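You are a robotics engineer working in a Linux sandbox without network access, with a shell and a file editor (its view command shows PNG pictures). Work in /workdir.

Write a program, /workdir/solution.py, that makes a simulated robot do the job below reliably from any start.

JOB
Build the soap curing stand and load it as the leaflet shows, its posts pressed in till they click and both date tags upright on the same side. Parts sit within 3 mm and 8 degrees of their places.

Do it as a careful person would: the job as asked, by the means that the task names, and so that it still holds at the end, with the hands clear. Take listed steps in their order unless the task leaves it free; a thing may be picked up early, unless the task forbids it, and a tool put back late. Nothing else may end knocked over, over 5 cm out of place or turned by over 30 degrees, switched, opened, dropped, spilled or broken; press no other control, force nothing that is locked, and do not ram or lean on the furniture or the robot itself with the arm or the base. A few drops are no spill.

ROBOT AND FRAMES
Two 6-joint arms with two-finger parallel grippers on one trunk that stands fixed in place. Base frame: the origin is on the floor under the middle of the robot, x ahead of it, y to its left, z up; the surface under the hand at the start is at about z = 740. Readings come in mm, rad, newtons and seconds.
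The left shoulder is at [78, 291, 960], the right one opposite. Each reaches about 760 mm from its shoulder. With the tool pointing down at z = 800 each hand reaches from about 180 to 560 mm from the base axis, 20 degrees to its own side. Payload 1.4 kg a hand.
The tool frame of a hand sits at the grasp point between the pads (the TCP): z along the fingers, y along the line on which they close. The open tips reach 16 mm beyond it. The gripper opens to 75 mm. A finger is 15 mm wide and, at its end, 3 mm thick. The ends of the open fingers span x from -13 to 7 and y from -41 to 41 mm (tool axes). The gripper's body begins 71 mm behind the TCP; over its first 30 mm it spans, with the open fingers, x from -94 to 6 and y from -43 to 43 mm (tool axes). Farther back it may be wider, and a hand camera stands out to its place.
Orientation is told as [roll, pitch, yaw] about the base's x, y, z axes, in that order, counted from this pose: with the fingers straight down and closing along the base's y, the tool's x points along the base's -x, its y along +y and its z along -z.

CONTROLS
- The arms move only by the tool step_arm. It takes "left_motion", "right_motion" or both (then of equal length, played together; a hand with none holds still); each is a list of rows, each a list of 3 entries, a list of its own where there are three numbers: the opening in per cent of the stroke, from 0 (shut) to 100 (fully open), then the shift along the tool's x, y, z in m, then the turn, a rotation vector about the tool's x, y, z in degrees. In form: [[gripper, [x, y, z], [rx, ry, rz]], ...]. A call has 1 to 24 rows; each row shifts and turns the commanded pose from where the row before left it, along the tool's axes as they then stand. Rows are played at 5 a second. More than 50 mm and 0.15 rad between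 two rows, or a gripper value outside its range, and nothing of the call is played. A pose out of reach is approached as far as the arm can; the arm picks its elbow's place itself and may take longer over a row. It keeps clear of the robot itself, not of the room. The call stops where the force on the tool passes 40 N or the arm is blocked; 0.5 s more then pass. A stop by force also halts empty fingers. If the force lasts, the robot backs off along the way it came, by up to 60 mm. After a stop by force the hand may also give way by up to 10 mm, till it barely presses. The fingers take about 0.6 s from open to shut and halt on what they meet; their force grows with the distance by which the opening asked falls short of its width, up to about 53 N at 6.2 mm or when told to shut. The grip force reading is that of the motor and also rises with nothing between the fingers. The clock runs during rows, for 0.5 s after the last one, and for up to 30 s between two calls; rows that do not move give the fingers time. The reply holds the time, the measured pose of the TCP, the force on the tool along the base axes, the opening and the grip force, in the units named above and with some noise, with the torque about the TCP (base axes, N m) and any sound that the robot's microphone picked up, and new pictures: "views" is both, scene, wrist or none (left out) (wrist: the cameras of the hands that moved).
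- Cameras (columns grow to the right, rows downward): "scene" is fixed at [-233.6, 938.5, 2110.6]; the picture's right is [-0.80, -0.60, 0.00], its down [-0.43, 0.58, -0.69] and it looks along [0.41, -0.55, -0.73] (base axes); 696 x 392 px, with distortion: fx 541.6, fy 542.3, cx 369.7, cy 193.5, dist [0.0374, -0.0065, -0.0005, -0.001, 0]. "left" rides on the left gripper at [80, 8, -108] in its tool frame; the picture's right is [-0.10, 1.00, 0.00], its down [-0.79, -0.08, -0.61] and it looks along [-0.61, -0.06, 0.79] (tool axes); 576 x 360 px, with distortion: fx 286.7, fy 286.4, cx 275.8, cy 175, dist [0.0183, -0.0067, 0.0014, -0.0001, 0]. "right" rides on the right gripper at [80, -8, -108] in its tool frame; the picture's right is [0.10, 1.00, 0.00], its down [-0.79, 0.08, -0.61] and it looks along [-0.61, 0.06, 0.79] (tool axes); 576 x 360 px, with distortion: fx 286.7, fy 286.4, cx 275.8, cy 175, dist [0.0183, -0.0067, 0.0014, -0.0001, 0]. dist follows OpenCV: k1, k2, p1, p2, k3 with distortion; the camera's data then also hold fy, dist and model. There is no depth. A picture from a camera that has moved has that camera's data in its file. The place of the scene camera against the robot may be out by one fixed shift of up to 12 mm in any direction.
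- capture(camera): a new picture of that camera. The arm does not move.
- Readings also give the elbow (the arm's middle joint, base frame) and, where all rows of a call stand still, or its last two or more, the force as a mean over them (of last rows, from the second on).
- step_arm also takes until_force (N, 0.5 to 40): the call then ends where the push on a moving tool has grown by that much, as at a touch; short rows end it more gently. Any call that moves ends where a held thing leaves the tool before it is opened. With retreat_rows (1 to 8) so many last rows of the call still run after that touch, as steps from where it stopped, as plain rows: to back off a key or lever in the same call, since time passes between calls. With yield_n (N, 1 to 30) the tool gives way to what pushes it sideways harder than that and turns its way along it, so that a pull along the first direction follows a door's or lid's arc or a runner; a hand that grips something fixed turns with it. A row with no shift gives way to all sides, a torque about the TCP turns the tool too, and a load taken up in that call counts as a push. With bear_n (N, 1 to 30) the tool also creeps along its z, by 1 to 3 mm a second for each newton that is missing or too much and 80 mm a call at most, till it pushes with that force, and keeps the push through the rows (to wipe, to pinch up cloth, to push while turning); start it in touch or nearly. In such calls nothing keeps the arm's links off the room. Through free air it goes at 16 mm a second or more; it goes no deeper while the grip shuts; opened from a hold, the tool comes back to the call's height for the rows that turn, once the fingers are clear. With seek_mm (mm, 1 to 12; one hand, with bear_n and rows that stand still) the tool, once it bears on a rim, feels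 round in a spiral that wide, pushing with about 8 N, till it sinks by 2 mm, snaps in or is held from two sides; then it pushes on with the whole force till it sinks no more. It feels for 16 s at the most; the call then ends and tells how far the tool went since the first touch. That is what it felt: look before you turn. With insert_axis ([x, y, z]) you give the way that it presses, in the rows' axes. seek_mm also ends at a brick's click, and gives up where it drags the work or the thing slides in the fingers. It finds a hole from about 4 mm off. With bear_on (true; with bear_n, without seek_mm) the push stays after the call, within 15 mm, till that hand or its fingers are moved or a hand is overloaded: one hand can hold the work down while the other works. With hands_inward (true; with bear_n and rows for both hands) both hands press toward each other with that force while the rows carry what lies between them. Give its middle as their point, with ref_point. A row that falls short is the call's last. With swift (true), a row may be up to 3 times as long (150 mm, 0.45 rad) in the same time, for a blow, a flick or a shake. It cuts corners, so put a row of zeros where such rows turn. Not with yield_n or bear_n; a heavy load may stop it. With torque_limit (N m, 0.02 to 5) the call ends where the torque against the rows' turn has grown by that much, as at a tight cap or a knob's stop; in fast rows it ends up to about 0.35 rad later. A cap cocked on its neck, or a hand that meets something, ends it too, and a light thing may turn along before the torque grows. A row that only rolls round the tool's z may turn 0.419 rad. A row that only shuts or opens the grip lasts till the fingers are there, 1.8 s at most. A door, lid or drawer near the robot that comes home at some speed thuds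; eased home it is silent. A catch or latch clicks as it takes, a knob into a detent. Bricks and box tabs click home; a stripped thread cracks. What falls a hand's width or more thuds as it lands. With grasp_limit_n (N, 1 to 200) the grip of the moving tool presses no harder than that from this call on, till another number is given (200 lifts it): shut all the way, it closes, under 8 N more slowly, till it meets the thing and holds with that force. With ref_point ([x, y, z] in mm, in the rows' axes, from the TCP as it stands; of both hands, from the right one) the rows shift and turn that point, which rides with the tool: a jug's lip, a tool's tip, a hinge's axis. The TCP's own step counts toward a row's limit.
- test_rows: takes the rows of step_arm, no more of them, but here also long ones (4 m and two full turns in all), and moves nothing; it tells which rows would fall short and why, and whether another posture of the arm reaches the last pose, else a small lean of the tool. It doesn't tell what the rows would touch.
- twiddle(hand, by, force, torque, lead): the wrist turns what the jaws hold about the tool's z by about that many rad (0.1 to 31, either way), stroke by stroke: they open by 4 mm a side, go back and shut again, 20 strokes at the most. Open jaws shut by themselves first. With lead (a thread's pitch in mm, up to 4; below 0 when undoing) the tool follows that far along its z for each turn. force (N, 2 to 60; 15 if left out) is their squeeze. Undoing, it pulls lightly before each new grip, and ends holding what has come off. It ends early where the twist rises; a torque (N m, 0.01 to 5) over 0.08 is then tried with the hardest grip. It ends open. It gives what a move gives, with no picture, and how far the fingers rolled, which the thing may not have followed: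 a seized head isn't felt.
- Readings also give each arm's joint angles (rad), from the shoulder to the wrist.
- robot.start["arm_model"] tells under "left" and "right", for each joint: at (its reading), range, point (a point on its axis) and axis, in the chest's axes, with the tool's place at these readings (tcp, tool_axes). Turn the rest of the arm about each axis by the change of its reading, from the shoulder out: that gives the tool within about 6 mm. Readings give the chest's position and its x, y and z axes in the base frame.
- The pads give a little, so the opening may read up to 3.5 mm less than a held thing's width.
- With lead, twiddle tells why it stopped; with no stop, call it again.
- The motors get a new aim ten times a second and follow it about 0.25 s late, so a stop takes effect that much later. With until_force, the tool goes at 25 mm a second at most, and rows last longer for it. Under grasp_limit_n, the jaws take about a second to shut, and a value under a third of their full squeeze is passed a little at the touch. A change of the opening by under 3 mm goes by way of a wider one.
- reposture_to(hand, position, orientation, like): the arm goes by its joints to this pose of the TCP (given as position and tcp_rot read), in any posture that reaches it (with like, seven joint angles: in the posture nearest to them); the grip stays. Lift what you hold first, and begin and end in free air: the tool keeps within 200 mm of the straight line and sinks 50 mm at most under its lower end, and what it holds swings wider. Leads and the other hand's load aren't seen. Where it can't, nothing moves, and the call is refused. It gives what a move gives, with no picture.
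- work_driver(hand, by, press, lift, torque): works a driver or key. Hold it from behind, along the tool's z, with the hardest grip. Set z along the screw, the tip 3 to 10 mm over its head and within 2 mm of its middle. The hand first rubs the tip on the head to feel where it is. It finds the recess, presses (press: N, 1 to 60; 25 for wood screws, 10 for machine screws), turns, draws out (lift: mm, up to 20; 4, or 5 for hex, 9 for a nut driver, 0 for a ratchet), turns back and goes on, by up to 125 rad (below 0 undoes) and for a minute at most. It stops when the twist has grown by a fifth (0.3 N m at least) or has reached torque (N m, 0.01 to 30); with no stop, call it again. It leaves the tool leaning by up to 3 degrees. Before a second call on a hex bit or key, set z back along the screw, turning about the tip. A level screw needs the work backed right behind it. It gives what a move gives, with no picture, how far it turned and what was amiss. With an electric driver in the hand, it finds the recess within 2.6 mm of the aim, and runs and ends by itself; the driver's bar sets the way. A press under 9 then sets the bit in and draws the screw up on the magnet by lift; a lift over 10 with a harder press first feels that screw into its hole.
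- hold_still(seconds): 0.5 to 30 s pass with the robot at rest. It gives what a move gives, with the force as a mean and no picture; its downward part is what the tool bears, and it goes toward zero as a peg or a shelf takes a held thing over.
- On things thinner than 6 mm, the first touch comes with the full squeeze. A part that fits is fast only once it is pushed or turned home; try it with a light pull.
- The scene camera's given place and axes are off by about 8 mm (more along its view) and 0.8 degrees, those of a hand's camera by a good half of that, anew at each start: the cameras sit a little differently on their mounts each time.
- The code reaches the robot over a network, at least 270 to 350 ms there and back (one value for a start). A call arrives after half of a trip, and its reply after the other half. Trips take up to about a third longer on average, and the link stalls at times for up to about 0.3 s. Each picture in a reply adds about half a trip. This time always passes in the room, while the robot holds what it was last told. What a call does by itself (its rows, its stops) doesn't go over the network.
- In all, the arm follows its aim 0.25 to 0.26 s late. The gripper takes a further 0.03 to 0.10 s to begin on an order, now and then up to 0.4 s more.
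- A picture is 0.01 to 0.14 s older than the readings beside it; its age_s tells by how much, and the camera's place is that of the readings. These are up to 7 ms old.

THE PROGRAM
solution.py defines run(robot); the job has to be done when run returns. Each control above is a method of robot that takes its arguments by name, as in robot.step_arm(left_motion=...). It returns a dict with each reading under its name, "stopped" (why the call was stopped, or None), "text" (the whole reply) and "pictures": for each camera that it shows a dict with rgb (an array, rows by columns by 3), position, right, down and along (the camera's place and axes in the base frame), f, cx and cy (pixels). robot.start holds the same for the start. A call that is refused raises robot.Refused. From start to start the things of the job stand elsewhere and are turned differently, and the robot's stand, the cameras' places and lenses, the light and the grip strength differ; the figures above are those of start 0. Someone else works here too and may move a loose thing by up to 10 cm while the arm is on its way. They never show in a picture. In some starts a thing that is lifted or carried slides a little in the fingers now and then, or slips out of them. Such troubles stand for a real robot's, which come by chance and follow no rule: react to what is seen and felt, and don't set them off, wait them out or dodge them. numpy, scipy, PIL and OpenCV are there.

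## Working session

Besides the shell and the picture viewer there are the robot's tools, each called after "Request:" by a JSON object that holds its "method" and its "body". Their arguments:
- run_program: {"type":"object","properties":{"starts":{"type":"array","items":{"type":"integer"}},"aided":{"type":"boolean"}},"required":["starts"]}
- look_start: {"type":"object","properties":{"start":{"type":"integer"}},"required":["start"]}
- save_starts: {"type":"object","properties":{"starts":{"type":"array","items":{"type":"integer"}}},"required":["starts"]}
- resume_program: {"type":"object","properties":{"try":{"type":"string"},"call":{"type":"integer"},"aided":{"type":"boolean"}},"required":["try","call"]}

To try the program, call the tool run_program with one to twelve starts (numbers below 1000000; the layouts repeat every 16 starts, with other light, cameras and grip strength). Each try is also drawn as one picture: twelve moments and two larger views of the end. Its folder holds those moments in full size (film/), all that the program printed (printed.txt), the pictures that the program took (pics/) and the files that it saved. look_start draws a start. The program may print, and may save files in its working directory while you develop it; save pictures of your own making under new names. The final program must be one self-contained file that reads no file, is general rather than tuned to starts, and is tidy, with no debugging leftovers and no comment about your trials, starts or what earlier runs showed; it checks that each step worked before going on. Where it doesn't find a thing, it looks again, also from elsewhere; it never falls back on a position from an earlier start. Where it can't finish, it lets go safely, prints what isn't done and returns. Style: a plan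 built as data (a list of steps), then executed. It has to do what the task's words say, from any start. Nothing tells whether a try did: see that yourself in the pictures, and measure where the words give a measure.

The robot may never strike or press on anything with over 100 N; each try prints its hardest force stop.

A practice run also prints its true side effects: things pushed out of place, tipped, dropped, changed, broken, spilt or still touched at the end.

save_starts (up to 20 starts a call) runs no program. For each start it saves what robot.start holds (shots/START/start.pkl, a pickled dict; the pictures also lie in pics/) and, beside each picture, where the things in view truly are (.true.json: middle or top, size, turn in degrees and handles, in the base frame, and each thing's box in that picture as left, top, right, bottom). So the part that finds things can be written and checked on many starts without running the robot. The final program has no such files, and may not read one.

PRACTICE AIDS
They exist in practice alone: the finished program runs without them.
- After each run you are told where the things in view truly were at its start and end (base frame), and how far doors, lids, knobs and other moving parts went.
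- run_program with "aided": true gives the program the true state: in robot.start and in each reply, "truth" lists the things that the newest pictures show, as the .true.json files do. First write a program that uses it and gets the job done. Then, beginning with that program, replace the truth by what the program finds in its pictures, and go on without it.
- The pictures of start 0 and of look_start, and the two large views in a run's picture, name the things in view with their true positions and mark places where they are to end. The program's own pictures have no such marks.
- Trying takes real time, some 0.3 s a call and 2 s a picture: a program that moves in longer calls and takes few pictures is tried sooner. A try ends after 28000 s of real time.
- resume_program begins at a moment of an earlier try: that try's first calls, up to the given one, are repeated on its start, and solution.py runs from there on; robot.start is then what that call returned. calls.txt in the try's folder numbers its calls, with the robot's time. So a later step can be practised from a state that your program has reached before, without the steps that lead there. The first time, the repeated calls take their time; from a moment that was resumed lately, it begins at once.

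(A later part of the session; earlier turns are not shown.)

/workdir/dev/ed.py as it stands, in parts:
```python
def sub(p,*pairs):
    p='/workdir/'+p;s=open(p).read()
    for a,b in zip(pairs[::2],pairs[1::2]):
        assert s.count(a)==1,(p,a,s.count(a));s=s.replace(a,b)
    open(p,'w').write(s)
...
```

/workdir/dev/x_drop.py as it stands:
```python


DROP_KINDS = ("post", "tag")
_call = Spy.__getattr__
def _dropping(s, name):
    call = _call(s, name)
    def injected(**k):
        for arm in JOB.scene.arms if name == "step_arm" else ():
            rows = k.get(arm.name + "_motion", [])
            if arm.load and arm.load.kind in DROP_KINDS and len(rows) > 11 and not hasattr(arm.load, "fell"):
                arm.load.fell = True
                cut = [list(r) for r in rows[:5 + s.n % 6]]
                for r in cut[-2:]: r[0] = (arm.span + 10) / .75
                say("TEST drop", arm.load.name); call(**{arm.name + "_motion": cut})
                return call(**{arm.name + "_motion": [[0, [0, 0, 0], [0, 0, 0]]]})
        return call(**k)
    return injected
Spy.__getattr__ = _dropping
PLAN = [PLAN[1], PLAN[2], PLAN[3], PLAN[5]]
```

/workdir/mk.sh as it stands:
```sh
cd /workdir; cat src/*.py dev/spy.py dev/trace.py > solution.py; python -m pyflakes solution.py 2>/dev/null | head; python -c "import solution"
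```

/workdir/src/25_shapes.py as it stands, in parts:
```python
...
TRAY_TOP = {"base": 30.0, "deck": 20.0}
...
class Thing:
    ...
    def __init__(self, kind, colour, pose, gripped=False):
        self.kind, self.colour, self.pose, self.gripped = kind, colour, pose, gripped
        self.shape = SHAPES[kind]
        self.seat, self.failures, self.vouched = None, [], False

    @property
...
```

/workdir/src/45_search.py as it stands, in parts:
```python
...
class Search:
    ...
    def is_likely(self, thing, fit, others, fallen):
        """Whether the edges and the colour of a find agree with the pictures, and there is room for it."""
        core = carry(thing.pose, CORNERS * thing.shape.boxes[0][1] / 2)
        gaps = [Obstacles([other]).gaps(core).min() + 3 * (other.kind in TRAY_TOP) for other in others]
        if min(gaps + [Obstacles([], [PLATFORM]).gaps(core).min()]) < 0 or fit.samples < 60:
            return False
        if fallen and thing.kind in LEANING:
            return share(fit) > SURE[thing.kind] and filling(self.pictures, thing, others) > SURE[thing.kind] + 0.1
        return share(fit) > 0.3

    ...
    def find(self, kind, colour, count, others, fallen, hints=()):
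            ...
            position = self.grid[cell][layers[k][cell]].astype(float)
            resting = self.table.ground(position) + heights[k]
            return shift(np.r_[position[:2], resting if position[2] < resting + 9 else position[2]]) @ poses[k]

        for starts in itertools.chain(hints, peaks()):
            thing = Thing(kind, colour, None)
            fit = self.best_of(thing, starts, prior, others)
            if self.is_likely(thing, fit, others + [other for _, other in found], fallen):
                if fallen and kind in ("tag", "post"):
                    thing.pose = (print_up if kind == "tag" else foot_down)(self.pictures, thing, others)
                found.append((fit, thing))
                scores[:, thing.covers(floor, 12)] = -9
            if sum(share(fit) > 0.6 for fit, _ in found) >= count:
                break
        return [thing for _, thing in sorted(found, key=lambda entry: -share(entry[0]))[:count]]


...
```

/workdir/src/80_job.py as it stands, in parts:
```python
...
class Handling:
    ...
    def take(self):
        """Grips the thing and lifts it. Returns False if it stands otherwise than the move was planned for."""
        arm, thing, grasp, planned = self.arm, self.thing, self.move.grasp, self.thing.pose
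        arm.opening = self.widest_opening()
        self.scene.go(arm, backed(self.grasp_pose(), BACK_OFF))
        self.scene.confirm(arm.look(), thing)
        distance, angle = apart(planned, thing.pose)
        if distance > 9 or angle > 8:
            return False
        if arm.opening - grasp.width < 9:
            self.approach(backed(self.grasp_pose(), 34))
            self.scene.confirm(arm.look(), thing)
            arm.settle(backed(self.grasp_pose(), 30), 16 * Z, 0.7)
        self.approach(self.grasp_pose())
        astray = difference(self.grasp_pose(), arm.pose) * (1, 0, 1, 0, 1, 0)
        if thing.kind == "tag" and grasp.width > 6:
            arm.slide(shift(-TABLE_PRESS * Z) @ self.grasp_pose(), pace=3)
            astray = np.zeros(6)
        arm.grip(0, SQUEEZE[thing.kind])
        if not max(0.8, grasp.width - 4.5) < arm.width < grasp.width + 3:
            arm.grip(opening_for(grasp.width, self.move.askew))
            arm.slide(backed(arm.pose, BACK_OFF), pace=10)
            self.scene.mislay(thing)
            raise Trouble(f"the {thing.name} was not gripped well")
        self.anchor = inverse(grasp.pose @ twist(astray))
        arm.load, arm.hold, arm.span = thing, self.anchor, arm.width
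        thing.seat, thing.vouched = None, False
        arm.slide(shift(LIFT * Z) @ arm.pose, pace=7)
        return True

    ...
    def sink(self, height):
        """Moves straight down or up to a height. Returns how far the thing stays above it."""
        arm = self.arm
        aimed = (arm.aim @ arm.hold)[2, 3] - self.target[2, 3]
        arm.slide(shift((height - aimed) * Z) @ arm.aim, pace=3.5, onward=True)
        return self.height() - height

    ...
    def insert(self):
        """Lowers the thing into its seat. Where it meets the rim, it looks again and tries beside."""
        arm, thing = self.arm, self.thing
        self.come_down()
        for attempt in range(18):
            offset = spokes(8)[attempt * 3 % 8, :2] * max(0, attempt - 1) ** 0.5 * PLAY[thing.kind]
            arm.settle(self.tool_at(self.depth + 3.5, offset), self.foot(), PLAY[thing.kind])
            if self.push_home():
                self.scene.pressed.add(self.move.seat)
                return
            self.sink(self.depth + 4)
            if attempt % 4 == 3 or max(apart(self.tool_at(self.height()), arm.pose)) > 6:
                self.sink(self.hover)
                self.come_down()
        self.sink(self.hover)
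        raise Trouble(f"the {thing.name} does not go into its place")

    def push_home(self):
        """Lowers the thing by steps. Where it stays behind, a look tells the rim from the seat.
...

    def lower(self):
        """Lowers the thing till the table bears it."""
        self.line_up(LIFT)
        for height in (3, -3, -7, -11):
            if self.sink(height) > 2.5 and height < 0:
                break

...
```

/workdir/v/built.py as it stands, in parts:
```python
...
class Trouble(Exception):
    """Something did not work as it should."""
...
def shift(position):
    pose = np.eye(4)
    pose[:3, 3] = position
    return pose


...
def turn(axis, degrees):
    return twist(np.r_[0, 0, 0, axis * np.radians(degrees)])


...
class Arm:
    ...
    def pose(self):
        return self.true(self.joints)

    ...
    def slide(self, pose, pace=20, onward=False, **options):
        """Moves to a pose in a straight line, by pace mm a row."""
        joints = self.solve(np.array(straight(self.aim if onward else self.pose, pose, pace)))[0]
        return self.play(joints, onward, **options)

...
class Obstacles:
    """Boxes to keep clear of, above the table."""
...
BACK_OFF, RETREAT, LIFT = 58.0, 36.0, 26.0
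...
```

```bash
cd /workdir/dev; cat ed.py; python - <<'E'
from ed import sub
sub('../src/45_search.py',
'''        gaps = [Obstacles([other]).gaps(core).min() + 3 * (other.kind in TRAY_TOP) for other in others]
''','''        sunk = -2 if thing.kind == "post" else 3
        gaps = [Obstacles([other]).gaps(core).min() + sunk * (other.kind in TRAY_TOP) for other in others]
''',
'''                if fallen and kind in ("tag", "post"):
''','''                if kind in ("tag", "post") and thing.pose[2, 2] < 0.95:
''')
sub('../src/25_shapes.py',
'''        self.seat, self.failures, self.vouched = None, [], False
''','''        self.seat, self.failures, self.vouched, self.has_lain = None, [], False, False
''')
sub('../src/80_job.py',
'''        thing.seat, thing.vouched = None, False
        arm.slide(shift(LIFT''','''        thing.seat, thing.vouched, thing.has_lain = None, False, thing.has_lain or thing.pose[2, 2] < 0.8
        arm.slide(shift(LIFT''',
'''            if self.push_home():
                self.scene.pressed.add(self.move.seat)
                return
''','''            if self.push_home():
                self.check_click()
                return
''',
'''    def lower(self):
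''','''    def check_click(self):
        """A post that has lain and goes in without a click is the wrong way up. It is drawn out again."""
        arm, thing = self.arm, self.thing
        if thing.kind == "post" and thing.has_lain and "snap" not in arm.heard:
            self.sink(self.hover)
            arm.hold = arm.hold @ turn(X, 180)
            raise Trouble("the post gives no click")
        self.scene.pressed.add(self.move.seat)

    def lower(self):
''')
E
sed -i 's/rows\[:5 + s.n % 6\]/rows[:9 + s.n % 3]/' x_drop.py; cd ..; sh mk.sh
```

```text
def sub(p,*pairs):
    p='/workdir/'+p;s=open(p).read()
    for a,b in zip(pairs[::2],pairs[1::2]):
        assert s.count(a)==1,(p,a,s.count(a));s=s.replace(a,b)
    open(p,'w').write(s)
def between(p,a,b,new):
    p='/workdir/'+p;s=open(p).read();i=s.index(a);j=s.index(b,i) if b else len(s);open(p,'w').write(s[:i]+new+s[j:])Traceback (most recent call last):
  File "<stdin>", line 2, in <module>
  File "/workdir/dev/ed.py", line 2, in sub
    p='/workdir/'+p;s=open(p).read()
                      ~~~~^^^
FileNotFoundError: [Errno 2] No such file or directory: '/workdir/../src/45_search.py'
```

```bash
cd /workdir/dev; python - <<'E'
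from ed import sub
sub('src/45_search.py',
'''        gaps = [Obstacles([other]).gaps(core).min() + 3 * (other.kind in TRAY_TOP) for other in others]
''','''        sunk = -2 if thing.kind == "post" else 3
        gaps = [Obstacles([other]).gaps(core).min() + sunk * (other.kind in TRAY_TOP) for other in others]
''',
'''                if fallen and kind in ("tag", "post"):
''','''                if kind in ("tag", "post") and thing.pose[2, 2] < 0.95:
''')
sub('src/25_shapes.py',
'''        self.seat, self.failures, self.vouched = None, [], False
''','''        self.seat, self.failures, self.vouched, self.has_lain = None, [], False, False
''')
sub('src/80_job.py',
'''        thing.seat, thing.vouched = None, False
        arm.slide(shift(LIFT''','''        thing.seat, thing.vouched, thing.has_lain = None, False, thing.has_lain or thing.pose[2, 2] < 0.8
        arm.slide(shift(LIFT''',
'''            if self.push_home():
                self.scene.pressed.add(self.move.seat)
                return
''','''            if self.push_home():
                self.check_click()
                return
''',
'''    def lower(self):
''','''    def check_click(self):
        """A post that has lain and goes in without a click is the wrong way up. It is drawn out again."""
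        arm, thing = self.arm, self.thing
        if thing.kind == "post" and thing.has_lain and "snap" not in arm.heard:
            self.sink(self.hover)
            arm.hold = arm.hold @ turn(X, 180)
            raise Trouble("the post gives no click")
        self.scene.pressed.add(self.move.seat)

    def lower(self):
''')
E
cd ..; sh mk.sh
```

```text
(no output)
```

Request:
{"method": "run_program", "body": {"starts": [19,31,17,26], "aided": true}}

```text
start 19: the program ran to its end; ended at 1058 s after 551 calls; force stops 0; side effects: none; picture: runs/020_start19/film.png
truly, at the start (base frame, mm): curing stand base middle [552.0, -77.0, 761.0], turned 89.0 degrees; upper deck middle [420.0, -119.0, 775.0], turned -92.0 degrees; fresh charcoal soap middle [377.0, -385.0, 771.0], turned -3.0 degrees; fresh clay soap middle [552.0, 233.0, 771.0], turned 72.0 degrees; fresh charcoal soap middle [567.0, -501.0, 771.0], turned 104.0 degrees; fresh clay soap middle [436.0, 225.0, 771.0], turned -90.0 degrees; fresh charcoal soap middle [411.0, 379.0, 769.0], turned 40.0 degrees; fresh clay soap middle [296.0, -281.0, 765.0], turned -178.0 degrees; fresh rose soap middle [432.0, 161.0, 771.0], turned 22.0 degrees; fresh honey soap middle [397.0, -475.0, 771.0], turned 80.0 degrees; fresh rose soap middle [463.0, 292.0, 771.0], turned -33.0 degrees; fresh honey soap middle [463.0, -403.0, 771.0], turned 28.0 degrees; fresh rose soap middle [575.0, 433.0, 765.0], turned -141.0 degrees; fresh honey soap middle [616.0, -321.0, 769.0], turned -69.0 degrees; blue date tag middle [348.0, -422.0, 766.0], turned -90.0 degrees; orange date tag middle [348.0, -332.0, 766.0], turned -90.0 degrees
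truly, at the end (base frame, mm): curing stand base middle [552.0, -77.0, 761.0], turned 89.0 degrees; upper deck middle [553.0, -78.0, 875.0], turned 89.0 degrees; fresh charcoal soap middle [551.0, -199.0, 789.0], turned 89.0 degrees; fresh clay soap middle [552.0, -40.0, 789.0], turned 89.0 degrees; fresh charcoal soap middle [552.0, -113.0, 789.0], turned 89.0 degrees; fresh clay soap middle [555.0, 43.0, 789.0], turned -91.0 degrees; fresh charcoal soap middle [554.0, 3.0, 789.0], turned 89.0 degrees; fresh clay soap middle [551.0, -154.0, 789.0], turned -91.0 degrees; fresh rose soap middle [553.0, -113.0, 879.0], turned 89.0 degrees; fresh honey soap middle [554.0, -42.0, 879.0], turned 89.0 degrees; fresh rose soap middle [551.0, -200.0, 879.0], turned -91.0 degrees; fresh honey soap middle [551.0, -155.0, 879.0], turned 89.0 degrees; fresh rose soap middle [555.0, 1.0, 879.0], turned -91.0 degrees; fresh honey soap middle [556.0, 44.0, 879.0], turned -91.0 degrees; orange date tag middle [414.0, -253.0, 766.0], turned 91.0 degrees; corner post middle [589.0, 84.0, 806.0], turned -72.0 degrees
Trying again: the charcoal soap slipped out of the fingers
Trying again: the deck has moved too far in the fingers
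Trying again: a place is out of reach
Trying again: a place is out of reach
Trying again: a place is out of reach
Trying again: a place is out of reach
Stopped: too many tries have failed
Not done: put the orange tag into the deck
END calls 551 cpu 99 troubles 20 seated 18

start 31: the program ran to its end; ended at 1710 s after 822 calls; force stops 2, the hardest at 40 N; side effects: none; picture: runs/020_start31/film.png
truly, at the start (base frame, mm): curing stand base middle [536.0, -222.0, 761.0], turned -90.0 degrees; upper deck middle [397.0, -243.0, 775.0], turned 82.0 degrees; fresh charcoal soap middle [702.0, -618.0, 765.0], turned -173.0 degrees; fresh clay soap middle [425.0, 62.0, 771.0], turned 94.0 degrees; fresh charcoal soap middle [438.0, -507.0, 771.0], turned 44.0 degrees; fresh clay soap middle [591.0, 204.0, 771.0], turned 179.0 degrees; fresh charcoal soap middle [559.0, 41.0, 771.0], turned 3.0 degrees; fresh clay soap middle [336.0, -671.0, 765.0], turned -86.0 degrees; fresh rose soap middle [640.0, 67.0, 765.0], turned 68.0 degrees; fresh honey soap middle [517.0, -501.0, 771.0], turned -28.0 degrees; fresh rose soap middle [466.0, 242.0, 751.0], turned -78.0 degrees; fresh honey soap middle [481.0, -593.0, 771.0], turned -150.0 degrees; fresh rose soap middle [436.0, 13.0, 771.0], turned -90.0 degrees; fresh honey soap middle [398.0, -594.0, 771.0], turned -136.0 degrees; blue date tag middle [348.0, -572.0, 766.0], turned -90.0 degrees; orange date tag middle [348.0, -482.0, 766.0], turned -90.0 degrees
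truly, at the end (base frame, mm): curing stand base middle [537.0, -221.0, 761.0], turned -90.0 degrees; upper deck middle [536.0, -221.0, 875.0], turned -90.0 degrees; fresh charcoal soap middle [537.0, -301.0, 789.0], turned -90.0 degrees; fresh clay soap middle [536.0, -258.0, 789.0], turned 90.0 degrees; fresh charcoal soap middle [537.0, -186.0, 789.0], turned 90.0 degrees; fresh clay soap middle [537.0, -144.0, 789.0], turned -90.0 degrees; fresh charcoal soap middle [538.0, -100.0, 789.0], turned -90.0 degrees; fresh clay soap middle [537.0, -342.0, 789.0], turned 90.0 degrees; fresh rose soap middle [537.0, -184.0, 879.0], turned 90.0 degrees; fresh honey soap middle [535.0, -143.0, 879.0], turned -90.0 degrees; fresh rose soap middle [536.0, -99.0, 879.0], turned 90.0 degrees; fresh honey soap middle [536.0, -257.0, 879.0], turned -88.0 degrees; fresh rose soap middle [536.0, -301.0, 879.0], turned -90.0 degrees; fresh honey soap middle [536.0, -342.0, 879.0], turned -90.0 degrees; blue date tag middle [501.0, -221.0, 784.0], turned 90.0 degrees; orange date tag middle [501.0, -221.0, 880.0], turned 90.0 degrees
Trying again: the clay soap has moved too far in the fingers
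Trying again: the charcoal soap is not seen in its place
Trying again: the honey soap slipped out of the fingers
Trying again: the fingers met something at the charcoal soap
Trying again: the fingers met something at the charcoal soap
Trying again: the orange tag does not sit in its place
Stopped: too many tries have failed
Not done: put the orange tag into the deck
END calls 822 cpu 238 troubles 20 seated 18

start 17: the program ran to its end; ended at 1753 s after 1036 calls; force stops 0; side effects: none; picture: runs/020_start17/film.png
truly, at the start (base frame, mm): curing stand base middle [586.0, -22.0, 761.0], turned -90.0 degrees; upper deck middle [446.0, -22.0, 775.0], turned -90.0 degrees; fresh charcoal soap middle [562.0, -520.0, 765.0], turned 25.0 degrees; fresh clay soap middle [568.0, 389.0, 771.0], turned -37.0 degrees; fresh charcoal soap middle [737.0, -332.0, 765.0], turned 165.0 degrees; fresh clay soap middle [537.0, 275.0, 771.0], turned -13.0 degrees; fresh charcoal soap middle [351.0, 231.0, 765.0], turned 1.0 degrees; fresh clay soap middle [621.0, -433.0, 771.0], turned 0.0 degrees; fresh rose soap middle [614.0, 304.0, 771.0], turned -98.0 degrees; fresh honey soap middle [544.0, -393.0, 771.0], turned 152.0 degrees; fresh rose soap middle [465.0, 470.0, 765.0], turned -64.0 degrees; fresh honey soap middle [433.0, -431.0, 771.0], turned -76.0 degrees; fresh rose soap middle [455.0, 217.0, 771.0], turned -23.0 degrees; fresh honey soap middle [613.0, -253.0, 771.0], turned -161.0 degrees; blue date tag middle [398.0, -372.0, 766.0], turned -90.0 degrees; orange date tag middle [398.0, -282.0, 766.0], turned -90.0 degrees
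truly, at the end (base frame, mm): curing stand base middle [586.0, -22.0, 761.0], turned -90.0 degrees; upper deck middle [586.0, -21.0, 875.0], turned -90.0 degrees; fresh charcoal soap middle [584.0, -101.0, 789.0], turned -90.0 degrees; fresh clay soap middle [586.0, 57.0, 789.0], turned -90.0 degrees; fresh charcoal soap middle [587.0, 100.0, 789.0], turned -90.0 degrees; fresh clay soap middle [585.0, -58.0, 789.0], turned -90.0 degrees; fresh charcoal soap middle [587.0, 13.0, 789.0], turned -90.0 degrees; fresh clay soap middle [584.0, -143.0, 789.0], turned 90.0 degrees; fresh rose soap middle [587.0, 15.0, 879.0], turned -90.0 degrees; fresh honey soap middle [586.0, -143.0, 879.0], turned 90.0 degrees; fresh rose soap middle [586.0, 100.0, 879.0], turned -90.0 degrees; fresh honey soap middle [587.0, -58.0, 879.0], turned -90.0 degrees; fresh rose soap middle [587.0, -100.0, 879.0], turned -91.0 degrees; fresh honey soap middle [587.0, 58.0, 879.0], turned 90.0 degrees; blue date tag middle [548.0, -22.0, 784.0], turned 90.0 degrees; orange date tag middle [549.0, -21.0, 874.0], turned -90.0 degrees
Trying again: the charcoal soap slipped out of the fingers
Trying again: the charcoal soap does not go into its place
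Trying again: the charcoal soap does not go into its place
Trying again: the charcoal soap slipped out of the fingers
Trying again: the charcoal soap was not gripped well
Trying again: the charcoal soap is not seen in its place
END calls 1036 cpu 152 troubles 10 seated 19

start 26: the program ran to its end; ended at 1064 s after 482 calls; force stops 1, the hardest at 40 N; side effects: none; picture: runs/020_start26/film.png
truly, at the start (base frame, mm): curing stand base middle [586.0, -22.0, 761.0], turned -90.0 degrees; upper deck middle [446.0, -22.0, 775.0], turned -90.0 degrees; fresh charcoal soap middle [513.0, -320.0, 771.0], turned 2.0 degrees; fresh clay soap middle [548.0, 345.0, 771.0], turned -1.0 degrees; fresh charcoal soap middle [552.0, -418.0, 771.0], turned -85.0 degrees; fresh clay soap middle [475.0, 343.0, 771.0], turned 139.0 degrees; fresh charcoal soap middle [613.0, 373.0, 771.0], turned 94.0 degrees; fresh clay soap middle [443.0, -287.0, 771.0], turned 174.0 degrees; fresh rose soap middle [472.0, 437.0, 768.0], turned 14.0 degrees; fresh honey soap middle [734.0, -311.0, 765.0], turned 68.0 degrees; fresh rose soap middle [625.0, 214.0, 771.0], turned -46.0 degrees; fresh honey soap middle [456.0, -517.0, 765.0], turned 43.0 degrees; fresh rose soap middle [486.0, 213.0, 771.0], turned -90.0 degrees; fresh honey soap middle [661.0, -427.0, 765.0], turned -7.0 degrees; blue date tag middle [398.0, -372.0, 766.0], turned -90.0 degrees; orange date tag middle [398.0, -282.0, 766.0], turned -90.0 degrees
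truly, at the end (base frame, mm): curing stand base middle [586.0, -22.0, 761.0], turned -90.0 degrees; upper deck middle [587.0, -21.0, 875.0], turned -90.0 degrees; fresh charcoal soap middle [585.0, 14.0, 789.0], turned 90.0 degrees; fresh clay soap middle [587.0, -59.0, 789.0], turned -91.0 degrees; fresh charcoal soap middle [587.0, -100.0, 789.0], turned -90.0 degrees; fresh clay soap middle [586.0, 56.0, 789.0], turned 90.0 degrees; fresh charcoal soap middle [586.0, 98.0, 789.0], turned 90.0 degrees; fresh clay soap middle [586.0, -143.0, 789.0], turned -90.0 degrees; fresh rose soap middle [587.0, 15.0, 879.0], turned -91.0 degrees; fresh honey soap middle [588.0, 58.0, 879.0], turned 90.0 degrees; fresh rose soap middle [586.0, 100.0, 879.0], turned -88.0 degrees; fresh honey soap middle [588.0, -57.0, 879.0], turned 90.0 degrees; fresh rose soap middle [587.0, -101.0, 879.0], turned -89.0 degrees; fresh honey soap middle [588.0, -142.0, 879.0], turned 90.0 degrees; blue date tag middle [549.0, -22.0, 784.0], turned 90.0 degrees; corner post middle [620.0, 140.0, 806.0], turned -88.0 degrees
Trying again: the blue tag slipped out of the fingers
Trying again: the orange tag has moved too far in the fingers
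Trying again: the orange tag has moved too far in the fingers
Trying again: the orange tag has moved too far in the fingers
END calls 482 cpu 76 troubles 4 seated 19
```

```bash
cd /workdir/runs; grep -n "MOVE orange" -A200 020_start19/log.txt | cut -c1-190 | head -70
```

```text
865:MOVE orange tag [ 344.9 -332.6  768. ] right w3 lean 41>40 askew 0 cost 3.8 SEAT [584.3 -78.  878.8]
866-   #538 t1027/936/99 r n19  [ 344.9 -312.5  835.1] F [ 0.6 -0.2  0.9] w 24.9 0.0  
867-   #539 picture right
868-  confirm orange tag [ 2.6 -0.1 -0.2 -0.  -0.8 -1.6] share 0.58 n66
869-   #540 t1031/938/99 r n12 until=18 [ 342.7 -333.4  779.4] F [-2.4 -0.3  0.8] w 24.9 0.0  
870-   #541 t1034/941/99 r n1 grasp=25 [ 344.1 -334.4  779.4] F [ 1.8 -0.4 -0.1] w 2.3 27.8  
871-   #542 t1035/943/99 r n4  [ 344.  -335.1  804.6] F [-0.4 -0.2 -1.9] w 2.3 28.4  
872-!! Trying again: a place is out of reach
873:MOVE orange tag [ 347.7 -334.6  793. ] right w2 lean 41>40 askew 0 cost 3.2 SEAT [584.3 -78.  878.8]
874-!! Trying again: a place is out of reach
875:MOVE orange tag [ 347.7 -334.6  793. ] right w2 lean 41>40 askew 0 cost 3.2 SEAT [584.3 -78.  878.8]
876-!! Trying again: a place is out of reach
877:MOVE orange tag [ 347.7 -334.6  793. ] right w2 lean 41>40 askew 0 cost 3.2 SEAT [584.3 -78.  878.8]
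878-!! Trying again: a place is out of reach
879:MOVE orange tag [ 347.7 -334.6  793. ] right w2 lean 41>40 askew 0 cost 3.2 SEAT [584.3 -78.  878.8]
880-!! Trying again: a place is out of reach
881:MOVE orange tag [ 347.7 -334.6  793. ] right w2 lean 41>40 askew 0 cost 3.2 SEAT [584.3 -78.  878.8]
882-!! Trying again: a place is out of reach
883:MOVE orange tag [ 347.7 -334.6  793. ] right w2 lean 41>40 askew 0 cost 3.2 SEAT [584.3 -78.  878.8]
884-!! Trying again: a place is out of reach
885:MOVE orange tag [ 347.7 -334.6  793. ] right w2 lean 41>40 askew 0 cost 3.2 SEAT [584.3 -78.  878.8]
886-!! Trying again: a place is out of reach
887:MOVE orange tag [ 347.7 -334.6  793. ] right w2 lean 41>40 askew 0 cost 3.2 SEAT [584.3 -78.  878.8]
888-!! Trying again: a place is out of reach
889:MOVE orange tag [ 347.7 -334.6  793. ] right w2 lean 41>40 askew 0 cost 3.2 SEAT [584.3 -78.  878.8]
890-!! Trying again: a place is out of reach
891:MOVE orange tag [ 347.7 -334.6  793. ] right w2 lean 41>40 askew 0 cost 3.2 SEAT [584.3 -78.  878.8]
892-!! Trying again: a place is out of reach
893:MOVE orange tag [ 347.7 -334.6  793. ] right w2 lean 41>40 askew 0 cost 3.2 SEAT [584.3 -78.  878.8]
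894-!! Trying again: a place is out of reach
895:MOVE orange tag [ 347.7 -334.6  793. ] right w2 lean 41>40 askew 0 cost 3.2 SEAT [584.3 -78.  878.8]
896-!! Trying again: a place is out of reach
897:MOVE orange tag [ 347.7 -334.6  793. ] right w2 lean 41>40 askew 0 cost 3.2 SEAT [584.3 -78.  878.8]
898-!! Trying again: a place is out of reach
899:MOVE orange tag [ 347.7 -334.6  793. ] right w2 lean 41>40 askew 0 cost 3.2 SEAT [584.3 -78.  878.8]
900-!! Trying again: a place is out of reach
901:MOVE orange tag [ 347.7 -334.6  793. ] right w2 lean 41>40 askew 0 cost 3.2 SEAT [584.3 -78.  878.8]
902-!! Trying again: a place is out of reach
903-!! Stopped: too many tries have failed
904-!! Not done: put the orange tag into the deck
905:MOVE orange tag [ 347.7 -334.6  793. ] right w2 lean 41>40 askew 0 cost 0.5 STAGE [ 414.6 -251.2  766. ]
906-   #543 t1041/948/99 r n24  [ 335.2 -284.3  876.2] F [-1.9  0.7 -1. ] w 2.3 27.7  
907-   #544 t1045/952/99 r n17  [ 415.1 -250.8  813.9] F [-1.1  0.5  1. ] w 2.3 27.7  
908-   #545 picture right
909-  load [-0.3 -1.6 -1.7  0.5  0.   0.3] share 0.91 n43 rel [-0.7 -3.  26.9 -0.1 -0.1  0.2]
910-   #546 t1048/955/99 r n7  [ 414.8 -250.4  792. ] F [-0.8  0.8  0. ] w 2.3 28.0  
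911-  sunk to 3 [-1.1 -2.9  4.8 -0.1 -0.1  0.4]
912-   #547 t1050/956/99 r n2  [ 415.1 -250.4  788.7] F [-0.2 -0.6  7. ] w 2.3 27.2  
913-  sunk to -3 [-0.7 -2.8  1.5  0.  -0.2  0.4]
914-   #548 t1051/958/99 r n1  [ 415.4 -250.1  785.7] F [-2.4  0.4  0.7] w 8.7 0.1  
915-   #549 t1053/959/99 r n5  [ 415.9 -261.1  818.1] F [-0.1  0.6 -2.8] w 8.7 0.0  
916-   #550 picture right
917-  confirm orange tag [-0.1 -0.4  0.6  0.1  0.1 -0.1] share 0.86 n66
918-   #551 t1058/963/99 r n18  [ 250.2 -442.  1020.1] F [-0.3  0.8 -0.8] w 8.7 0.0  
919-!! END calls 551 cpu 99 troubles 20 seated 18
```

```bash
cd /workdir/runs; grep -n "MOVE orange" -A300 020_start26/log.txt | cut -c1-170 | head -190
```

```text
655:MOVE orange tag [ 396.4 -283.2  766.4] right w3 lean 35>35 askew 0 cost 2.0 SEAT [548.1 -22.6 874. ]
656-   #428 t948/804/74 r n10  [ 399.2 -302.2  841.7] F [ 1.7 -0.5 -0.1] w 25.1 0.0  
657-   #429 picture right
658-  confirm orange tag [ 1.7  0.2  0.6  0.1  0.  -0.9] share 0.65 n66
659-   #430 t952/807/74 r n12 until=18 [ 396.1 -283.2  786.8] F [ 0.4 -0.6  0.6] w 25.1 0.2  
660-   #431 t955/810/74 r n1 grasp=25 [ 397.4 -282.8  785.7] F [ 2.7 -1.3  0.8] w 2.2 24.6  
661-   #432 t957/813/74 r n4  [ 396.1 -282.9  810.5] F [ 0.7 -0.5 -1.4] w 2.2 24.3  
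662-   #433 t962/818/74 r n24  [544.1 -20.6 962.8] F [-5.2 -3.1  0.1] w 2.2 25.0  
663-   #434 t967/822/74 r n17  [545.5 -19.7 961.3] F [-1.5 -1.3 -0.3] w 2.2 23.8  
664-   #435 picture right
665-  load [-0.1 -1.  -1.3  0.1  0.5  0.1] share 0.66 n42 rel [-0.9 -1.9 60.4  0.7  0.1  0. ]
666-  tray [ 5.4 -0.1 -0.2  0.   0.  -0. ]
667-   #436 t969/825/74 r n1  [545.  -19.8 961.7] F [ 0.4  0.4 -0.3] w 2.2 24.2  
668-  sunk to 58 [-6.7 -1.7 61.3  0.7  0.1  0.1]
669-!! Trying again: the orange tag has moved too far in the fingers
670:MOVE orange tag [546.8 -24.4 935.1] right w2 lean 35>34 askew 0 cost 1.3 SEAT [548.1 -22.6 874. ]
671-   #437 t970/826/74 r n2  [544.2 -18.4 959.6] F [-2.3 -1.4  0.8] w 2.2 24.4  
672-   #438 picture right
673-  load [-0.1  0.  -0.   0.1  0.3  0.2] share 0.67 n42 rel [-2.8 -0.9 58.8  0.2  0.6  0.1]
674-  tray [5.3 0.2 0.1 0.  0.  0. ]
675-   #439 t972/828/75 r n1  [543.9 -18.1 958.8] F [-2.4 -2.3  0.2] w 2.2 24.4  
676-  sunk to 58 [-7.9 -0.6 58.2  0.1  0.5  0.2]
677-!! Trying again: the orange tag has moved too far in the fingers
678:MOVE orange tag [545.5 -23.  932.2] right w2 lean 34>34 askew 0 cost 1.3 SEAT [548.1 -22.6 874. ]
679-   #440 t974/830/75 r n3  [548.8 -17.2 959.8] F [-2.  -1.  -0.6] w 2.2 24.5  
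680-   #441 picture right
681-  load [-0.1 -0.  -0.   0.1  0.2  0.2] share 0.64 n42 rel [ 1.6 -0.2 58.6  0.3 -0.1  0.1]
682-  tray [ 5.6  1.2  1.2  0.   0.1 -0. ]
683-   #442 t977/834/75 r n7  [549.2 -17.4 951.4] F [ 3.4  0.6 -0.2] w 2.2 24.4  
684-   #443 t980/837/75 r n11  [547.6 -19.2 948.3] F [ 2.2  0.5 -0.8] w 2.2 24.8  
685-   #444 t981/838/75 r n2  [547.6 -19.2 948.3] F [ 1.2  0.1 -0.9] w 2.2 24.6  
686-   #445 t983/839/75 r n2  [547.3 -18.3 951.2] F [ 0.6  0.7 -0.7] w 2.2 24.2  
687-   #446 t988/844/75 r n24  [553.3 -15.2 943.1] F [3.2 0.8 0.7] w 2.2 24.4  
688-   #447 t992/847/75 r n11  [555.9 -14.2 930.9] F [5.6 2.8 0.4] w 2.2 24.5  
689-   #448 picture right
690-  load [ 0.1 -0.1 -0.1 -0.1 -0.2 -0.2] share 0.61 n24 rel [ 4.1  2.  28.   0.3 -1.  -0.3]
691-  tray [2.9 1.2 1.5 0.1 0.1 0.3]
692-   #449 t998/853/75 r n24  [558.3 -14.1 951.9] F [-1.6 -1.7  0.9] w 2.2 24.7  
693-   #450 t1002/857/75 r n16  [553.2 -16.4 960.6] F [ 1.2  0.4 -1.4] w 2.2 24.5  
694-  sunk to 58 [ 4.5  0.5 57.9  0.5 -1.6 -0.6]
695-!! Trying again: the orange tag has moved too far in the fingers
696:MOVE orange tag [555.5 -21.2 933.5] right w2 lean 35>34 askew 0 cost 1.3 SEAT [548.1 -22.6 874. ]
697-   #451 t1004/858/75 r n3  [549.1 -16.5 963.9] F [-1.5 -1.2 -0.1] w 2.2 24.2  
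698-   #452 picture right
699-  load [ 0.1  0.1 -0.   0.  -0.4 -0.2] share 0.72 n42 rel [ 1.4  0.4 62.   0.3 -1.  -0.3]
700-  tray [ 4.8  0.2  0.2  0.   0.  -0. ]
701-   #453 t1007/862/76 r n7  [545.  -19.2 949.2] F [-2.  -1.1 -0.5] w 2.2 24.3  
702-   #454 t1010/864/76 r n11  [543.9 -20.8 945.1] F [ 0.6  0.7 -2.2] w 2.2 24.6  
703-   #455 t1013/867/76 r n8  [550.1 -19.3 953.7] F [ 0.1  1.1 -1.7] w 2.2 24.4  
704-   #456 t1014/868/76 r n4  [550.4 -17.  958.1] F [-0.9 -0.7  1.6] w 2.2 24.9  
705-   #457 t1020/873/76 r n24  [549.7 -18.2 922.1] F [6.3 2.9 1.1] w 2.2 24.8  
706-   #458 picture right
707-  load [-0.1 -0.2 -0.1  0.   0.4  0. ] share 0.91 n17 rel [-2.2 -1.5 20.8 -0.4  1.   0.1]
708-  tray [ 3.3  0.2  0.2 -0.   0.  -0.1]
709-   #459 t1024/877/76 r n12  [550.6 -17.3 916.9] F [5.3 2.5 0. ] w 2.2 24.0  
710-   #460 t1026/879/76 r n3  [551.2 -17.  913.7] F [-7.5 -3.   0.2] w 2.2 24.6  
711-  sunk to 7 [ 1.4  0.4 12.3  0.2 -0.   0. ]
712-   #461 picture right
713-  load [-0.1 -0.2 -0.1 -0.   0.5  0.1] share 0.48 n6 rel [ 1.2  0.4 12.2  0.1 -0.   0. ]
714-  tray [2.8 0.2 0.3 0.  0.  0.1]
715-  PECK orange tag 12.3 
716-   #462 t1028/882/76 r n3  [552.5 -16.4 921.8] F [-7.1 -2.9 -1.6] w 2.2 24.3  
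717-  sunk to 16 [ 3.3  1.3 20.3  0.4 -0.4 -0.2]
718-   #463 t1030/883/76 r n4  [548.1 -17.7 915.7] F [-6.5 -2.9 -0.8] w 2.2 24.0  
719-   #464 t1031/885/76 r n1  [551.  -17.7 918.2] F [-5.7 -1.7 -1.8] w 2.2 24.7  
720-   #465 t1032/887/76 r n1  [547.8 -18.4 913.4] F [6.5 3.1 0.5] w 2.2 23.9  
721-   #466 t1034/888/76 r n2  [550.6 -17.5 920.8] F [-7.9 -2.7 -1.8] w 2.2 24.1  
722-   #467 t1035/890/76 r n3  [549.  -18.3 908.7] F [5.1 2.5 1. ] w 2.2 24.4  
723-  sunk to 7 [-0.6 -0.7  7.4  0.   0.6 -0. ]
724-   #468 t1036/892/76 r n2  [549.  -18.2 903.3] F [6.8 2.5 0.9] w 2.2 24.1  
725-  sunk to 2 [-0.6 -0.6  2.   0.   0.5 -0. ]
726-   #469 t1038/894/76 r n2  [548.8 -18.2 902. ] F [4.4 1.4 5. ] w 2.2 24.2  
727-  sunk to -3 [-0.7 -0.6  0.6  0.1  0.3  0. ]
728-   #470 picture right
729-  load [-0.1 -0.2 -0.1  0.   0.5  0.1] share 0.79 n13 rel [-0.8 -0.9  0.5  0.   0.3 -0.1]
730-  tray None
731-  HOME orange tag 0.6 
732-   #471 t1040/898/76 r n1  [549.5 -16.7 901.2] F [5.4 1.5 0.3] w 9.2 0.0  
733-   #472 t1042/899/76 r n7  [549.7 -27.7 936.4] F [-5.  -1.7 -0.9] w 8.5 0.0  
734-   #473 picture right
735-  tray [3.1 0.2 0.3 0.  0.  0.2]
736-   #474 t1048/902/76 r n21  [ 431.8  -46.6 1008.5] F [1.6 1.4 0.8] w 0.5 0.1  
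737-   #475 picture right
738-   #476 t1052/904/76 r n11  [ 517.8 -136.9 1011.2] F [-4.8 -1.4 -1.2] w 0.5 0.0  
739-   #477 picture right
740-  STOCK [('base', 0), ('deck', 'S'), ('honey ', 'S'), ('honey ', 'S'), ('honey ', 'S'), ('rose s', 'S'), ('rose s', 'S'), ('rose s', 'S'), ('orange', 'S')]
741-   #478 t1057/908/76 r n15  [ 430.8   15.3 1006.9] F [3.9 5.5 2. ] w 0.5 0.0  
742-   #479 picture right
743-   #480 t1060/910/76 r n9  [ 445.   -77.  1009.7] F [2.5 1.8 1.6] w 0.5 0.0  
744-   #481 picture right
745-  STOCK [('base', 0), ('deck', 'S'), ('honey ', 'S'), ('honey ', 'S'), ('honey ', 'S'), ('rose s', 'S'), ('rose s', 'S'), ('rose s', 'S'), ('orange', 'S')]
746-   #482 t1064/913/76 r n14  [ 253.4 -441.9 1019.3] F [ 0.1  1.1 -0.5] w 0.5 0.1  
747-!! END calls 482 cpu 76 troubles 4 seated 19
```

```bash
cd /workdir/runs; grep -n "MOVE orange" -A300 020_start31/log.txt | cut -c1-170 | head -120
```

```text
897:MOVE orange tag [ 348.  -484.4  767.6] right w3 lean 14>14 askew 0 cost 1.0 SEAT [ 498.2 -222.6  874. ]
898-   #575 t1222/1026/130 r n20  [ 348.1 -477.   845.5] F [ 2.9 -1.4 -0.9] w 25.1 0.1  
899-   #576 picture right
900-  confirm orange tag [-1.1 -1.6  0.3 -0.   0.3 -0.4] share 0.72 n66
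901-   #577 t1226/1029/130 r n12 until=18 [ 347.9 -487.1  791.7] F [-0.3 -0.1  1. ] w 25.1 0.1  
902-   #578 t1229/1032/130 r n1 grasp=25 [ 346.7 -487.1  790.4] F [ 2.1 -1.5  1.2] w 2.4 25.5  
903-   #579 t1230/1034/130 r n4  [ 348.  -487.7  814.7] F [ 0.5 -0.6 -1.8] w 2.4 25.2  
904-   #580 t1236/1039/130 r n24  [ 365.3 -350.8  965.8] F [-2.4  0.  -0.7] w 2.4 24.7  
905-   #581 t1240/1042/130 r n16  [ 500.2 -231.6  960.3] F [-3.6 -0.6 -1.3] w 2.5 24.6  
906-   #582 picture right
907-  load [-0.2 -2.4 -1.3 -0.   0.2 -0.4] share 0.83 n33 rel [ 2.3 -4.8 60.5  0.  -0.4 -0.8]
908-  tray [-0.6  0.8  0.9 -0.  -0.  -0.1]
909-   #583 t1242/1045/130 r n2  [ 496.5 -226.9  952.7] F [3.7 0.3 1.7] w 2.5 25.1  
910-   #584 picture right
911-  load [ 0.1 -0.1 -0.2 -0.  -0.1 -0.1] share 0.74 n34 rel [-1.2 -0.9 51.7  0.1  0.4 -0.2]
912-  tray [-0.6  1.4  1.3 -0.  -0.  -0.2]
913-   #585 t1244/1047/130 r n1  [ 498.  -224.7  954.3] F [-1.3 -1.2 -1.5] w 2.5 24.4  
914-   #586 t1246/1049/130 r n6  [ 497.8 -224.1  926.9] F [2.7 0.7 0.6] w 2.5 24.7  
915-   #587 picture right
916-  load [-0.1  2.2 -4.2  0.  -0.3  0.1] share 0.83 n27 rel [ 0.3  3.2 21.2  0.2 -0.4  0.3]
917-  tray [-0.3 -1.6  1.2  0.1 -0.1 -0.2]
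918-   #588 t1250/1053/131 r n11  [ 499.1 -224.1  962.4] F [-2.7 -0.2 -1.7] w 2.5 24.7  
919-  sunk to 58 [ 1.   6.2 57.   0.1 -0.8  0.2]
920-   #589 t1251/1054/131 r n2  [ 498.3 -230.   961.9] F [-0.2 -0.2 -0.3] w 2.5 24.6  
921-   #590 picture right
922-  load [-0.   0.3  0.2 -0.  -0.1 -0.2] share 0.71 n34 rel [ 0.1  1.3 56.7  0.3 -0.2 -0.4]
923-  tray [-0.4 -1.7  1.2  0.1 -0.1 -0.4]
924-   #591 t1255/1058/131 r n9  [ 496.3 -231.4  920. ] F [ 1.7 -0.1  0.2] w 2.5 24.4  
925-   #592 t1256/1059/131 r n1  [ 497.9 -230.1  919.8] F [ 0.3  1.3 -0.1] w 2.5 24.9  
926-   #593 t1257/1060/131 r n3  [ 498.3 -230.4  914.2] F [1.5 0.3 4.9] w 2.5 24.3  
927-  sunk to 7 [ 0.4  0.3  9.2 -0.1 -0.   0.2]
928-   #594 t1258/1062/131 r n2  [ 497.9 -229.8  912.1] F [ 0.8  0.5 10.5] w 2.5 24.9  
929-  sunk to 2 [ 0.2  1.   7.   0.1 -0.4  0.2]
930-   #595 picture right
931-  load [-0.1 -0.4 -0.1 -0.1  0.2  0.1] share 0.66 n16 rel [ 0.6  1.2  7.   0.2 -0.5  0.2]
932-  tray [-0.2 -1.8  0.1  0.1 -0.1 -0.4]
933-   #596 t1260/1065/131 r n2  [ 498.5 -228.   909. ] F [-0.7  3.  16.9] w 2.3 25.3  
934-  sunk to -3 [ 0.7  3.   5.   0.5 -0.6  0.3]
935-   #597 picture right
936-  load [-0.1 -0.6 -0.2 -0.1  0.2  0.1] share 0.61 n15 rel [ 0.9  3.3  4.9  0.6 -0.6  0.3]
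937-  tray [-0.  -2.  -1.3  0.1 -0.1 -0.3]
938-   #598 t1262/1068/131 r n2  [ 498.4 -223.7  903.9] F [-2.2  3.5 13.2] w 2.3 25.5  
939-  sunk to -7 [ 0.4  8.1  1.4  1.4 -0.7  0.5]
940-   #599 picture right
941-  load [-0.2 -0.8 -0.3  0.1  0.1  0. ] share 0.51 n12 rel [ 0.7  8.6  1.3  1.7 -0.7  0.5]
942-  tray [ 0.  -3.1 -1.7  0.1 -0.1 -0.4]
943-  HOME orange tag 1.8 
944-   #600 t1264/1071/131 r n2  [ 498.7 -223.1  904.7] F [-4.3  2.4  2.9] w 2.2 25.4  
945-  sunk to -0 [ 0.6  9.9  2.7  1.8 -0.5  0.6]
946-   #601 t1265/1072/131 r n1  [ 498.3 -228.6  901.9] F [-2.2  0.2  0.9] w 8.9 0.0  
947-   #602 t1267/1076/131 r n5  [ 497.8 -233.4  934.7] F [-0.1  0.5 -1.6] w 8.9 0.0  
948-   #603 picture right
949-  tray [ 0.2 -2.3  0.3  0.1 -0.1 -0.5]
950-   #604 t1272/1079/132 r n20  [ 437.6 -170.7 1032.9] F [ 0.  -0.3 -0.6] w 0.0 44.8  
951-   #605 picture right
952-   #606 t1276/1081/132 r n13  [ 439.1 -275.3 1034.6] F [-1.7  0.1 -1.6] w 0.0 44.9  
953-   #607 picture right
954-  MISLAY orange tag [ 499.  -222.6  874. ]
955-  STOCK [('deck', 'S'), ('honey ', 'S'), ('honey ', 'S'), ('rose s', 'S'), ('rose s', 'S'), ('rose s', 'S'), ('orange', 'L'), ('honey ', 'S')]
956-!! Trying again: the orange tag does not sit in its place
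957-   #608 t1280/1084/132 r n13  [ 431.  -165.6 1045. ] F [2.1 0.6 1.6] w 0.0 44.4  
958-   #609 picture right
959-   #610 t1284/1086/132 r n11  [ 422.  -258.6 1044.4] F [0.6 1.1 0.6] w 0.0 44.4  
960-   #611 picture right
961-   #612 t1287/1088/132 r n9  [ 457.1 -351.8 1015.7] F [-0.4  0.   0.9] w 0.0 44.0  
962-   #613 picture right
963-  STOCK [('deck', 'S'), ('honey ', 'S'), ('honey ', 'S'), ('rose s', 'S'), ('rose s', 'S'), ('rose s', 'S'), ('honey ', 'S'), ('orange', 'L')]
964-  FOUND [('orange tag', [498.0, -221.0, 881.0], [-0.03, 0.3, 0.95], False)] lost []
965:MOVE orange tag [ 497.7 -221.2  880.5] right w3 lean 12>29 askew 0 cost 1.8 SEAT [ 499.  -222.6  874. ]
966-   #614 t1292/1092/134 r n7  [ 496.1 -228.2  961.8] F [-3.8  0.2 -0.9] w 12.9 0.0  
967-   #615 picture right
968-  confirm orange tag [-3.5 18.5  0.4  0.  -0.6  3.3] share 0.47 n50
969:MOVE orange tag [ 494.2 -202.7  880.9] right w3 lean 7>-10 askew 0 cost 5.6 STAGE [ 473.1 -552.6  766. ]
970-   #616 t1304/1104/140 r n24  [ 493.5 -201.6  962.9] F [5.4 0.9 1.7] w 12.9 0.0  
971-   #617 t1306/1104/140 r n2  [ 498.4 -204.4  964.5] F [ 0.  -0.3 -0.5] w 12.9 0.0  
972-   #618 picture right
973-  confirm orange tag [  4.  -11.4   0.2  -0.   -0.1  -4.9] share 0.46 n47
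974:MOVE orange tag [ 498.2 -214.1  881.1] right w3 lean 2>19 askew 0 cost 2.1 SEAT [ 499.  -222.6  874. ]
975-   #619 t1313/1109/141 r n24  [ 493.  -222.8  963.2] F [-4.7 -2.  -1.1] w 12.9 0.1  
976-   #620 t1314/1109/141 r n2  [ 496.7 -221.8  963.8] F [-4.6 -0.9 -1.5] w 12.9 0.1  
977-   #621 picture right
978-  confirm orange tag [-0.5 -4.3 -0.2 -0.   0.1  1.5] share 0.52 n47
979-   #622 t1318/1111/141 r n12 until=18 [ 495.8 -223.2  906.8] F [0.4 0.9 0.7] w 12.9 0.0  
980-   #623 t1320/1113/141 r n1 grasp=25 [ 497.5 -223.1  905. ] F [-2.4  0.4 -0.1] w 2.1 24.9  
981-   #624 t1321/1114/141 r n4  [ 497.6 -223.4  930.4] F [-3.   0.5 -1.1] w 2.1 25.1  
982-   #625 t1324/1117/141 r n11  [ 501.1 -237.2  956.6] F [-5.6 -0.3 -2. ] w 2.1 24.8  
983-   #626 picture right
984-  load [  0.5 -11.3   9.8  -0.3   0.2   0.2] share 0.75 n30 rel [  1.2 -11.5  69.1   0.   -0.3   0.6]
985-  tray [-1.6  1.2  0.9 -0.  -0.   0. ]
986-   #627 t1329/1122/144 r n4  [ 497.  -223.9  940.3] F [ 4.  -0.7  0.7] w 2.1 25.5  
987-   #628 picture right
988-  load [ 0.   0.   0.  -0.1 -0.   0. ] share 0.93 n30 rel [-1.4 -0.3 52.1 -0.1  0.5 -0. ]
989-  tray [-1.1  1.1  1.7  0.  -0.   0. ]
990-   #629 t1330/1124/144 r n1  [ 499.  -224.6  942.6] F [-1.9 -0.1 -1.2] w 2.1 25.3  
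991-   #630 t1332/1126/144 r n6  [ 497.8 -223.5  914.2] F [ 3.4 -0.3  0.7] w 2.1 24.5  
992-   #631 picture right
993-  load [ 0.   0.1 -0.   0.  -0.1 -0. ] share 0.56 n23 rel [-0.7  0.6 25.1 -0.   0.2 -0. ]
994-  tray [-1.2 -1.4  1.1  0.  -0.1  0.1]
995-   #632 t1337/1131/146 r n3  [ 498.5 -226.   908.4] F [ 3.8 -0.8  6.3] w 2.1 25.0  
996-   #633 t1338/1133/146 r n3  [ 497.9 -225.   905.7] F [ 0.8 -2.8 16.2] w 2.1 24.8  
997-  sunk to 7 [-0.5  2.1 17.   1.  -0.3 -0.5]
998-   #634 picture right
999-  load [-0.   0.   0.1 -0.   0.1  0. ] share 0.53 n16 rel [-0.3  2.3 17.1  1.1 -0.3 -0.5]
1000-  tray [-1.1 -1.4  0.6  0.  -0.1  0.2]
1001-  PECK orange tag 17.5 
1002-   #635 t1340/1136/146 r n3  [ 498.3 -224.9  907.5] F [-5.3 -0.1  1. ] w 2.1 24.7  
1003-  sunk to 16 [-0.2  2.2 19.4  0.8 -0.2 -0.5]
1004-   #636 t1342/1138/146 r n2  [ 498.7 -225.7  906.8] F [ 1.6 -0.3  8.3] w 2.1 25.2  
1005-   #637 t1343/1139/146 r n1  [ 498.8 -225.7  906.4] F [-4.1  0.4  8.1] w 2.1 25.0  
1006-   #638 t1344/1140/146 r n1  [ 499.1 -225.6  906.2] F [-4.4 -0.5  7.4] w 2.1 24.6  
1007-   #639 t1345/1141/146 r n1  [ 498.8 -225.9  906.3] F [ 2.1 -1.3 11.6] w 2.1 25.1  
1008-   #640 t1346/1144/146 r n4  [ 498.7 -231.4  899. ] F [-0.9 -2.4 14.8] w 2.2 25.3  
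1009-  sunk to 7 [ 0.3 -4.5 10.8 -0.7 -0.5  0.1]
1010-   #641 picture right
1011-  load [-0.1 -0.2  0.1 -0.1  0.3 -0.1] share 0.56 n16 rel [ 0.5 -4.5 10.8 -0.7 -0.5  0.1]
1012-  tray [-0.9 -1.4  0.5  0.  -0.1  0.3]
1013-  PECK orange tag 11.0 
1014-   #642 t1348/1147/146 r n3  [ 499.2 -231.3  900.8] F [-4.6 -0.7  3.7] w 2.4 25.7  
1015-  sunk to 16 [ 0.6 -4.5 12.8 -1.1 -0.3  0.2]
1016-   #643 t1350/1148/146 r n2  [ 499.2 -230.6  901.4] F [-4.1 -0.4  0.3] w 2.4 25.2  
```

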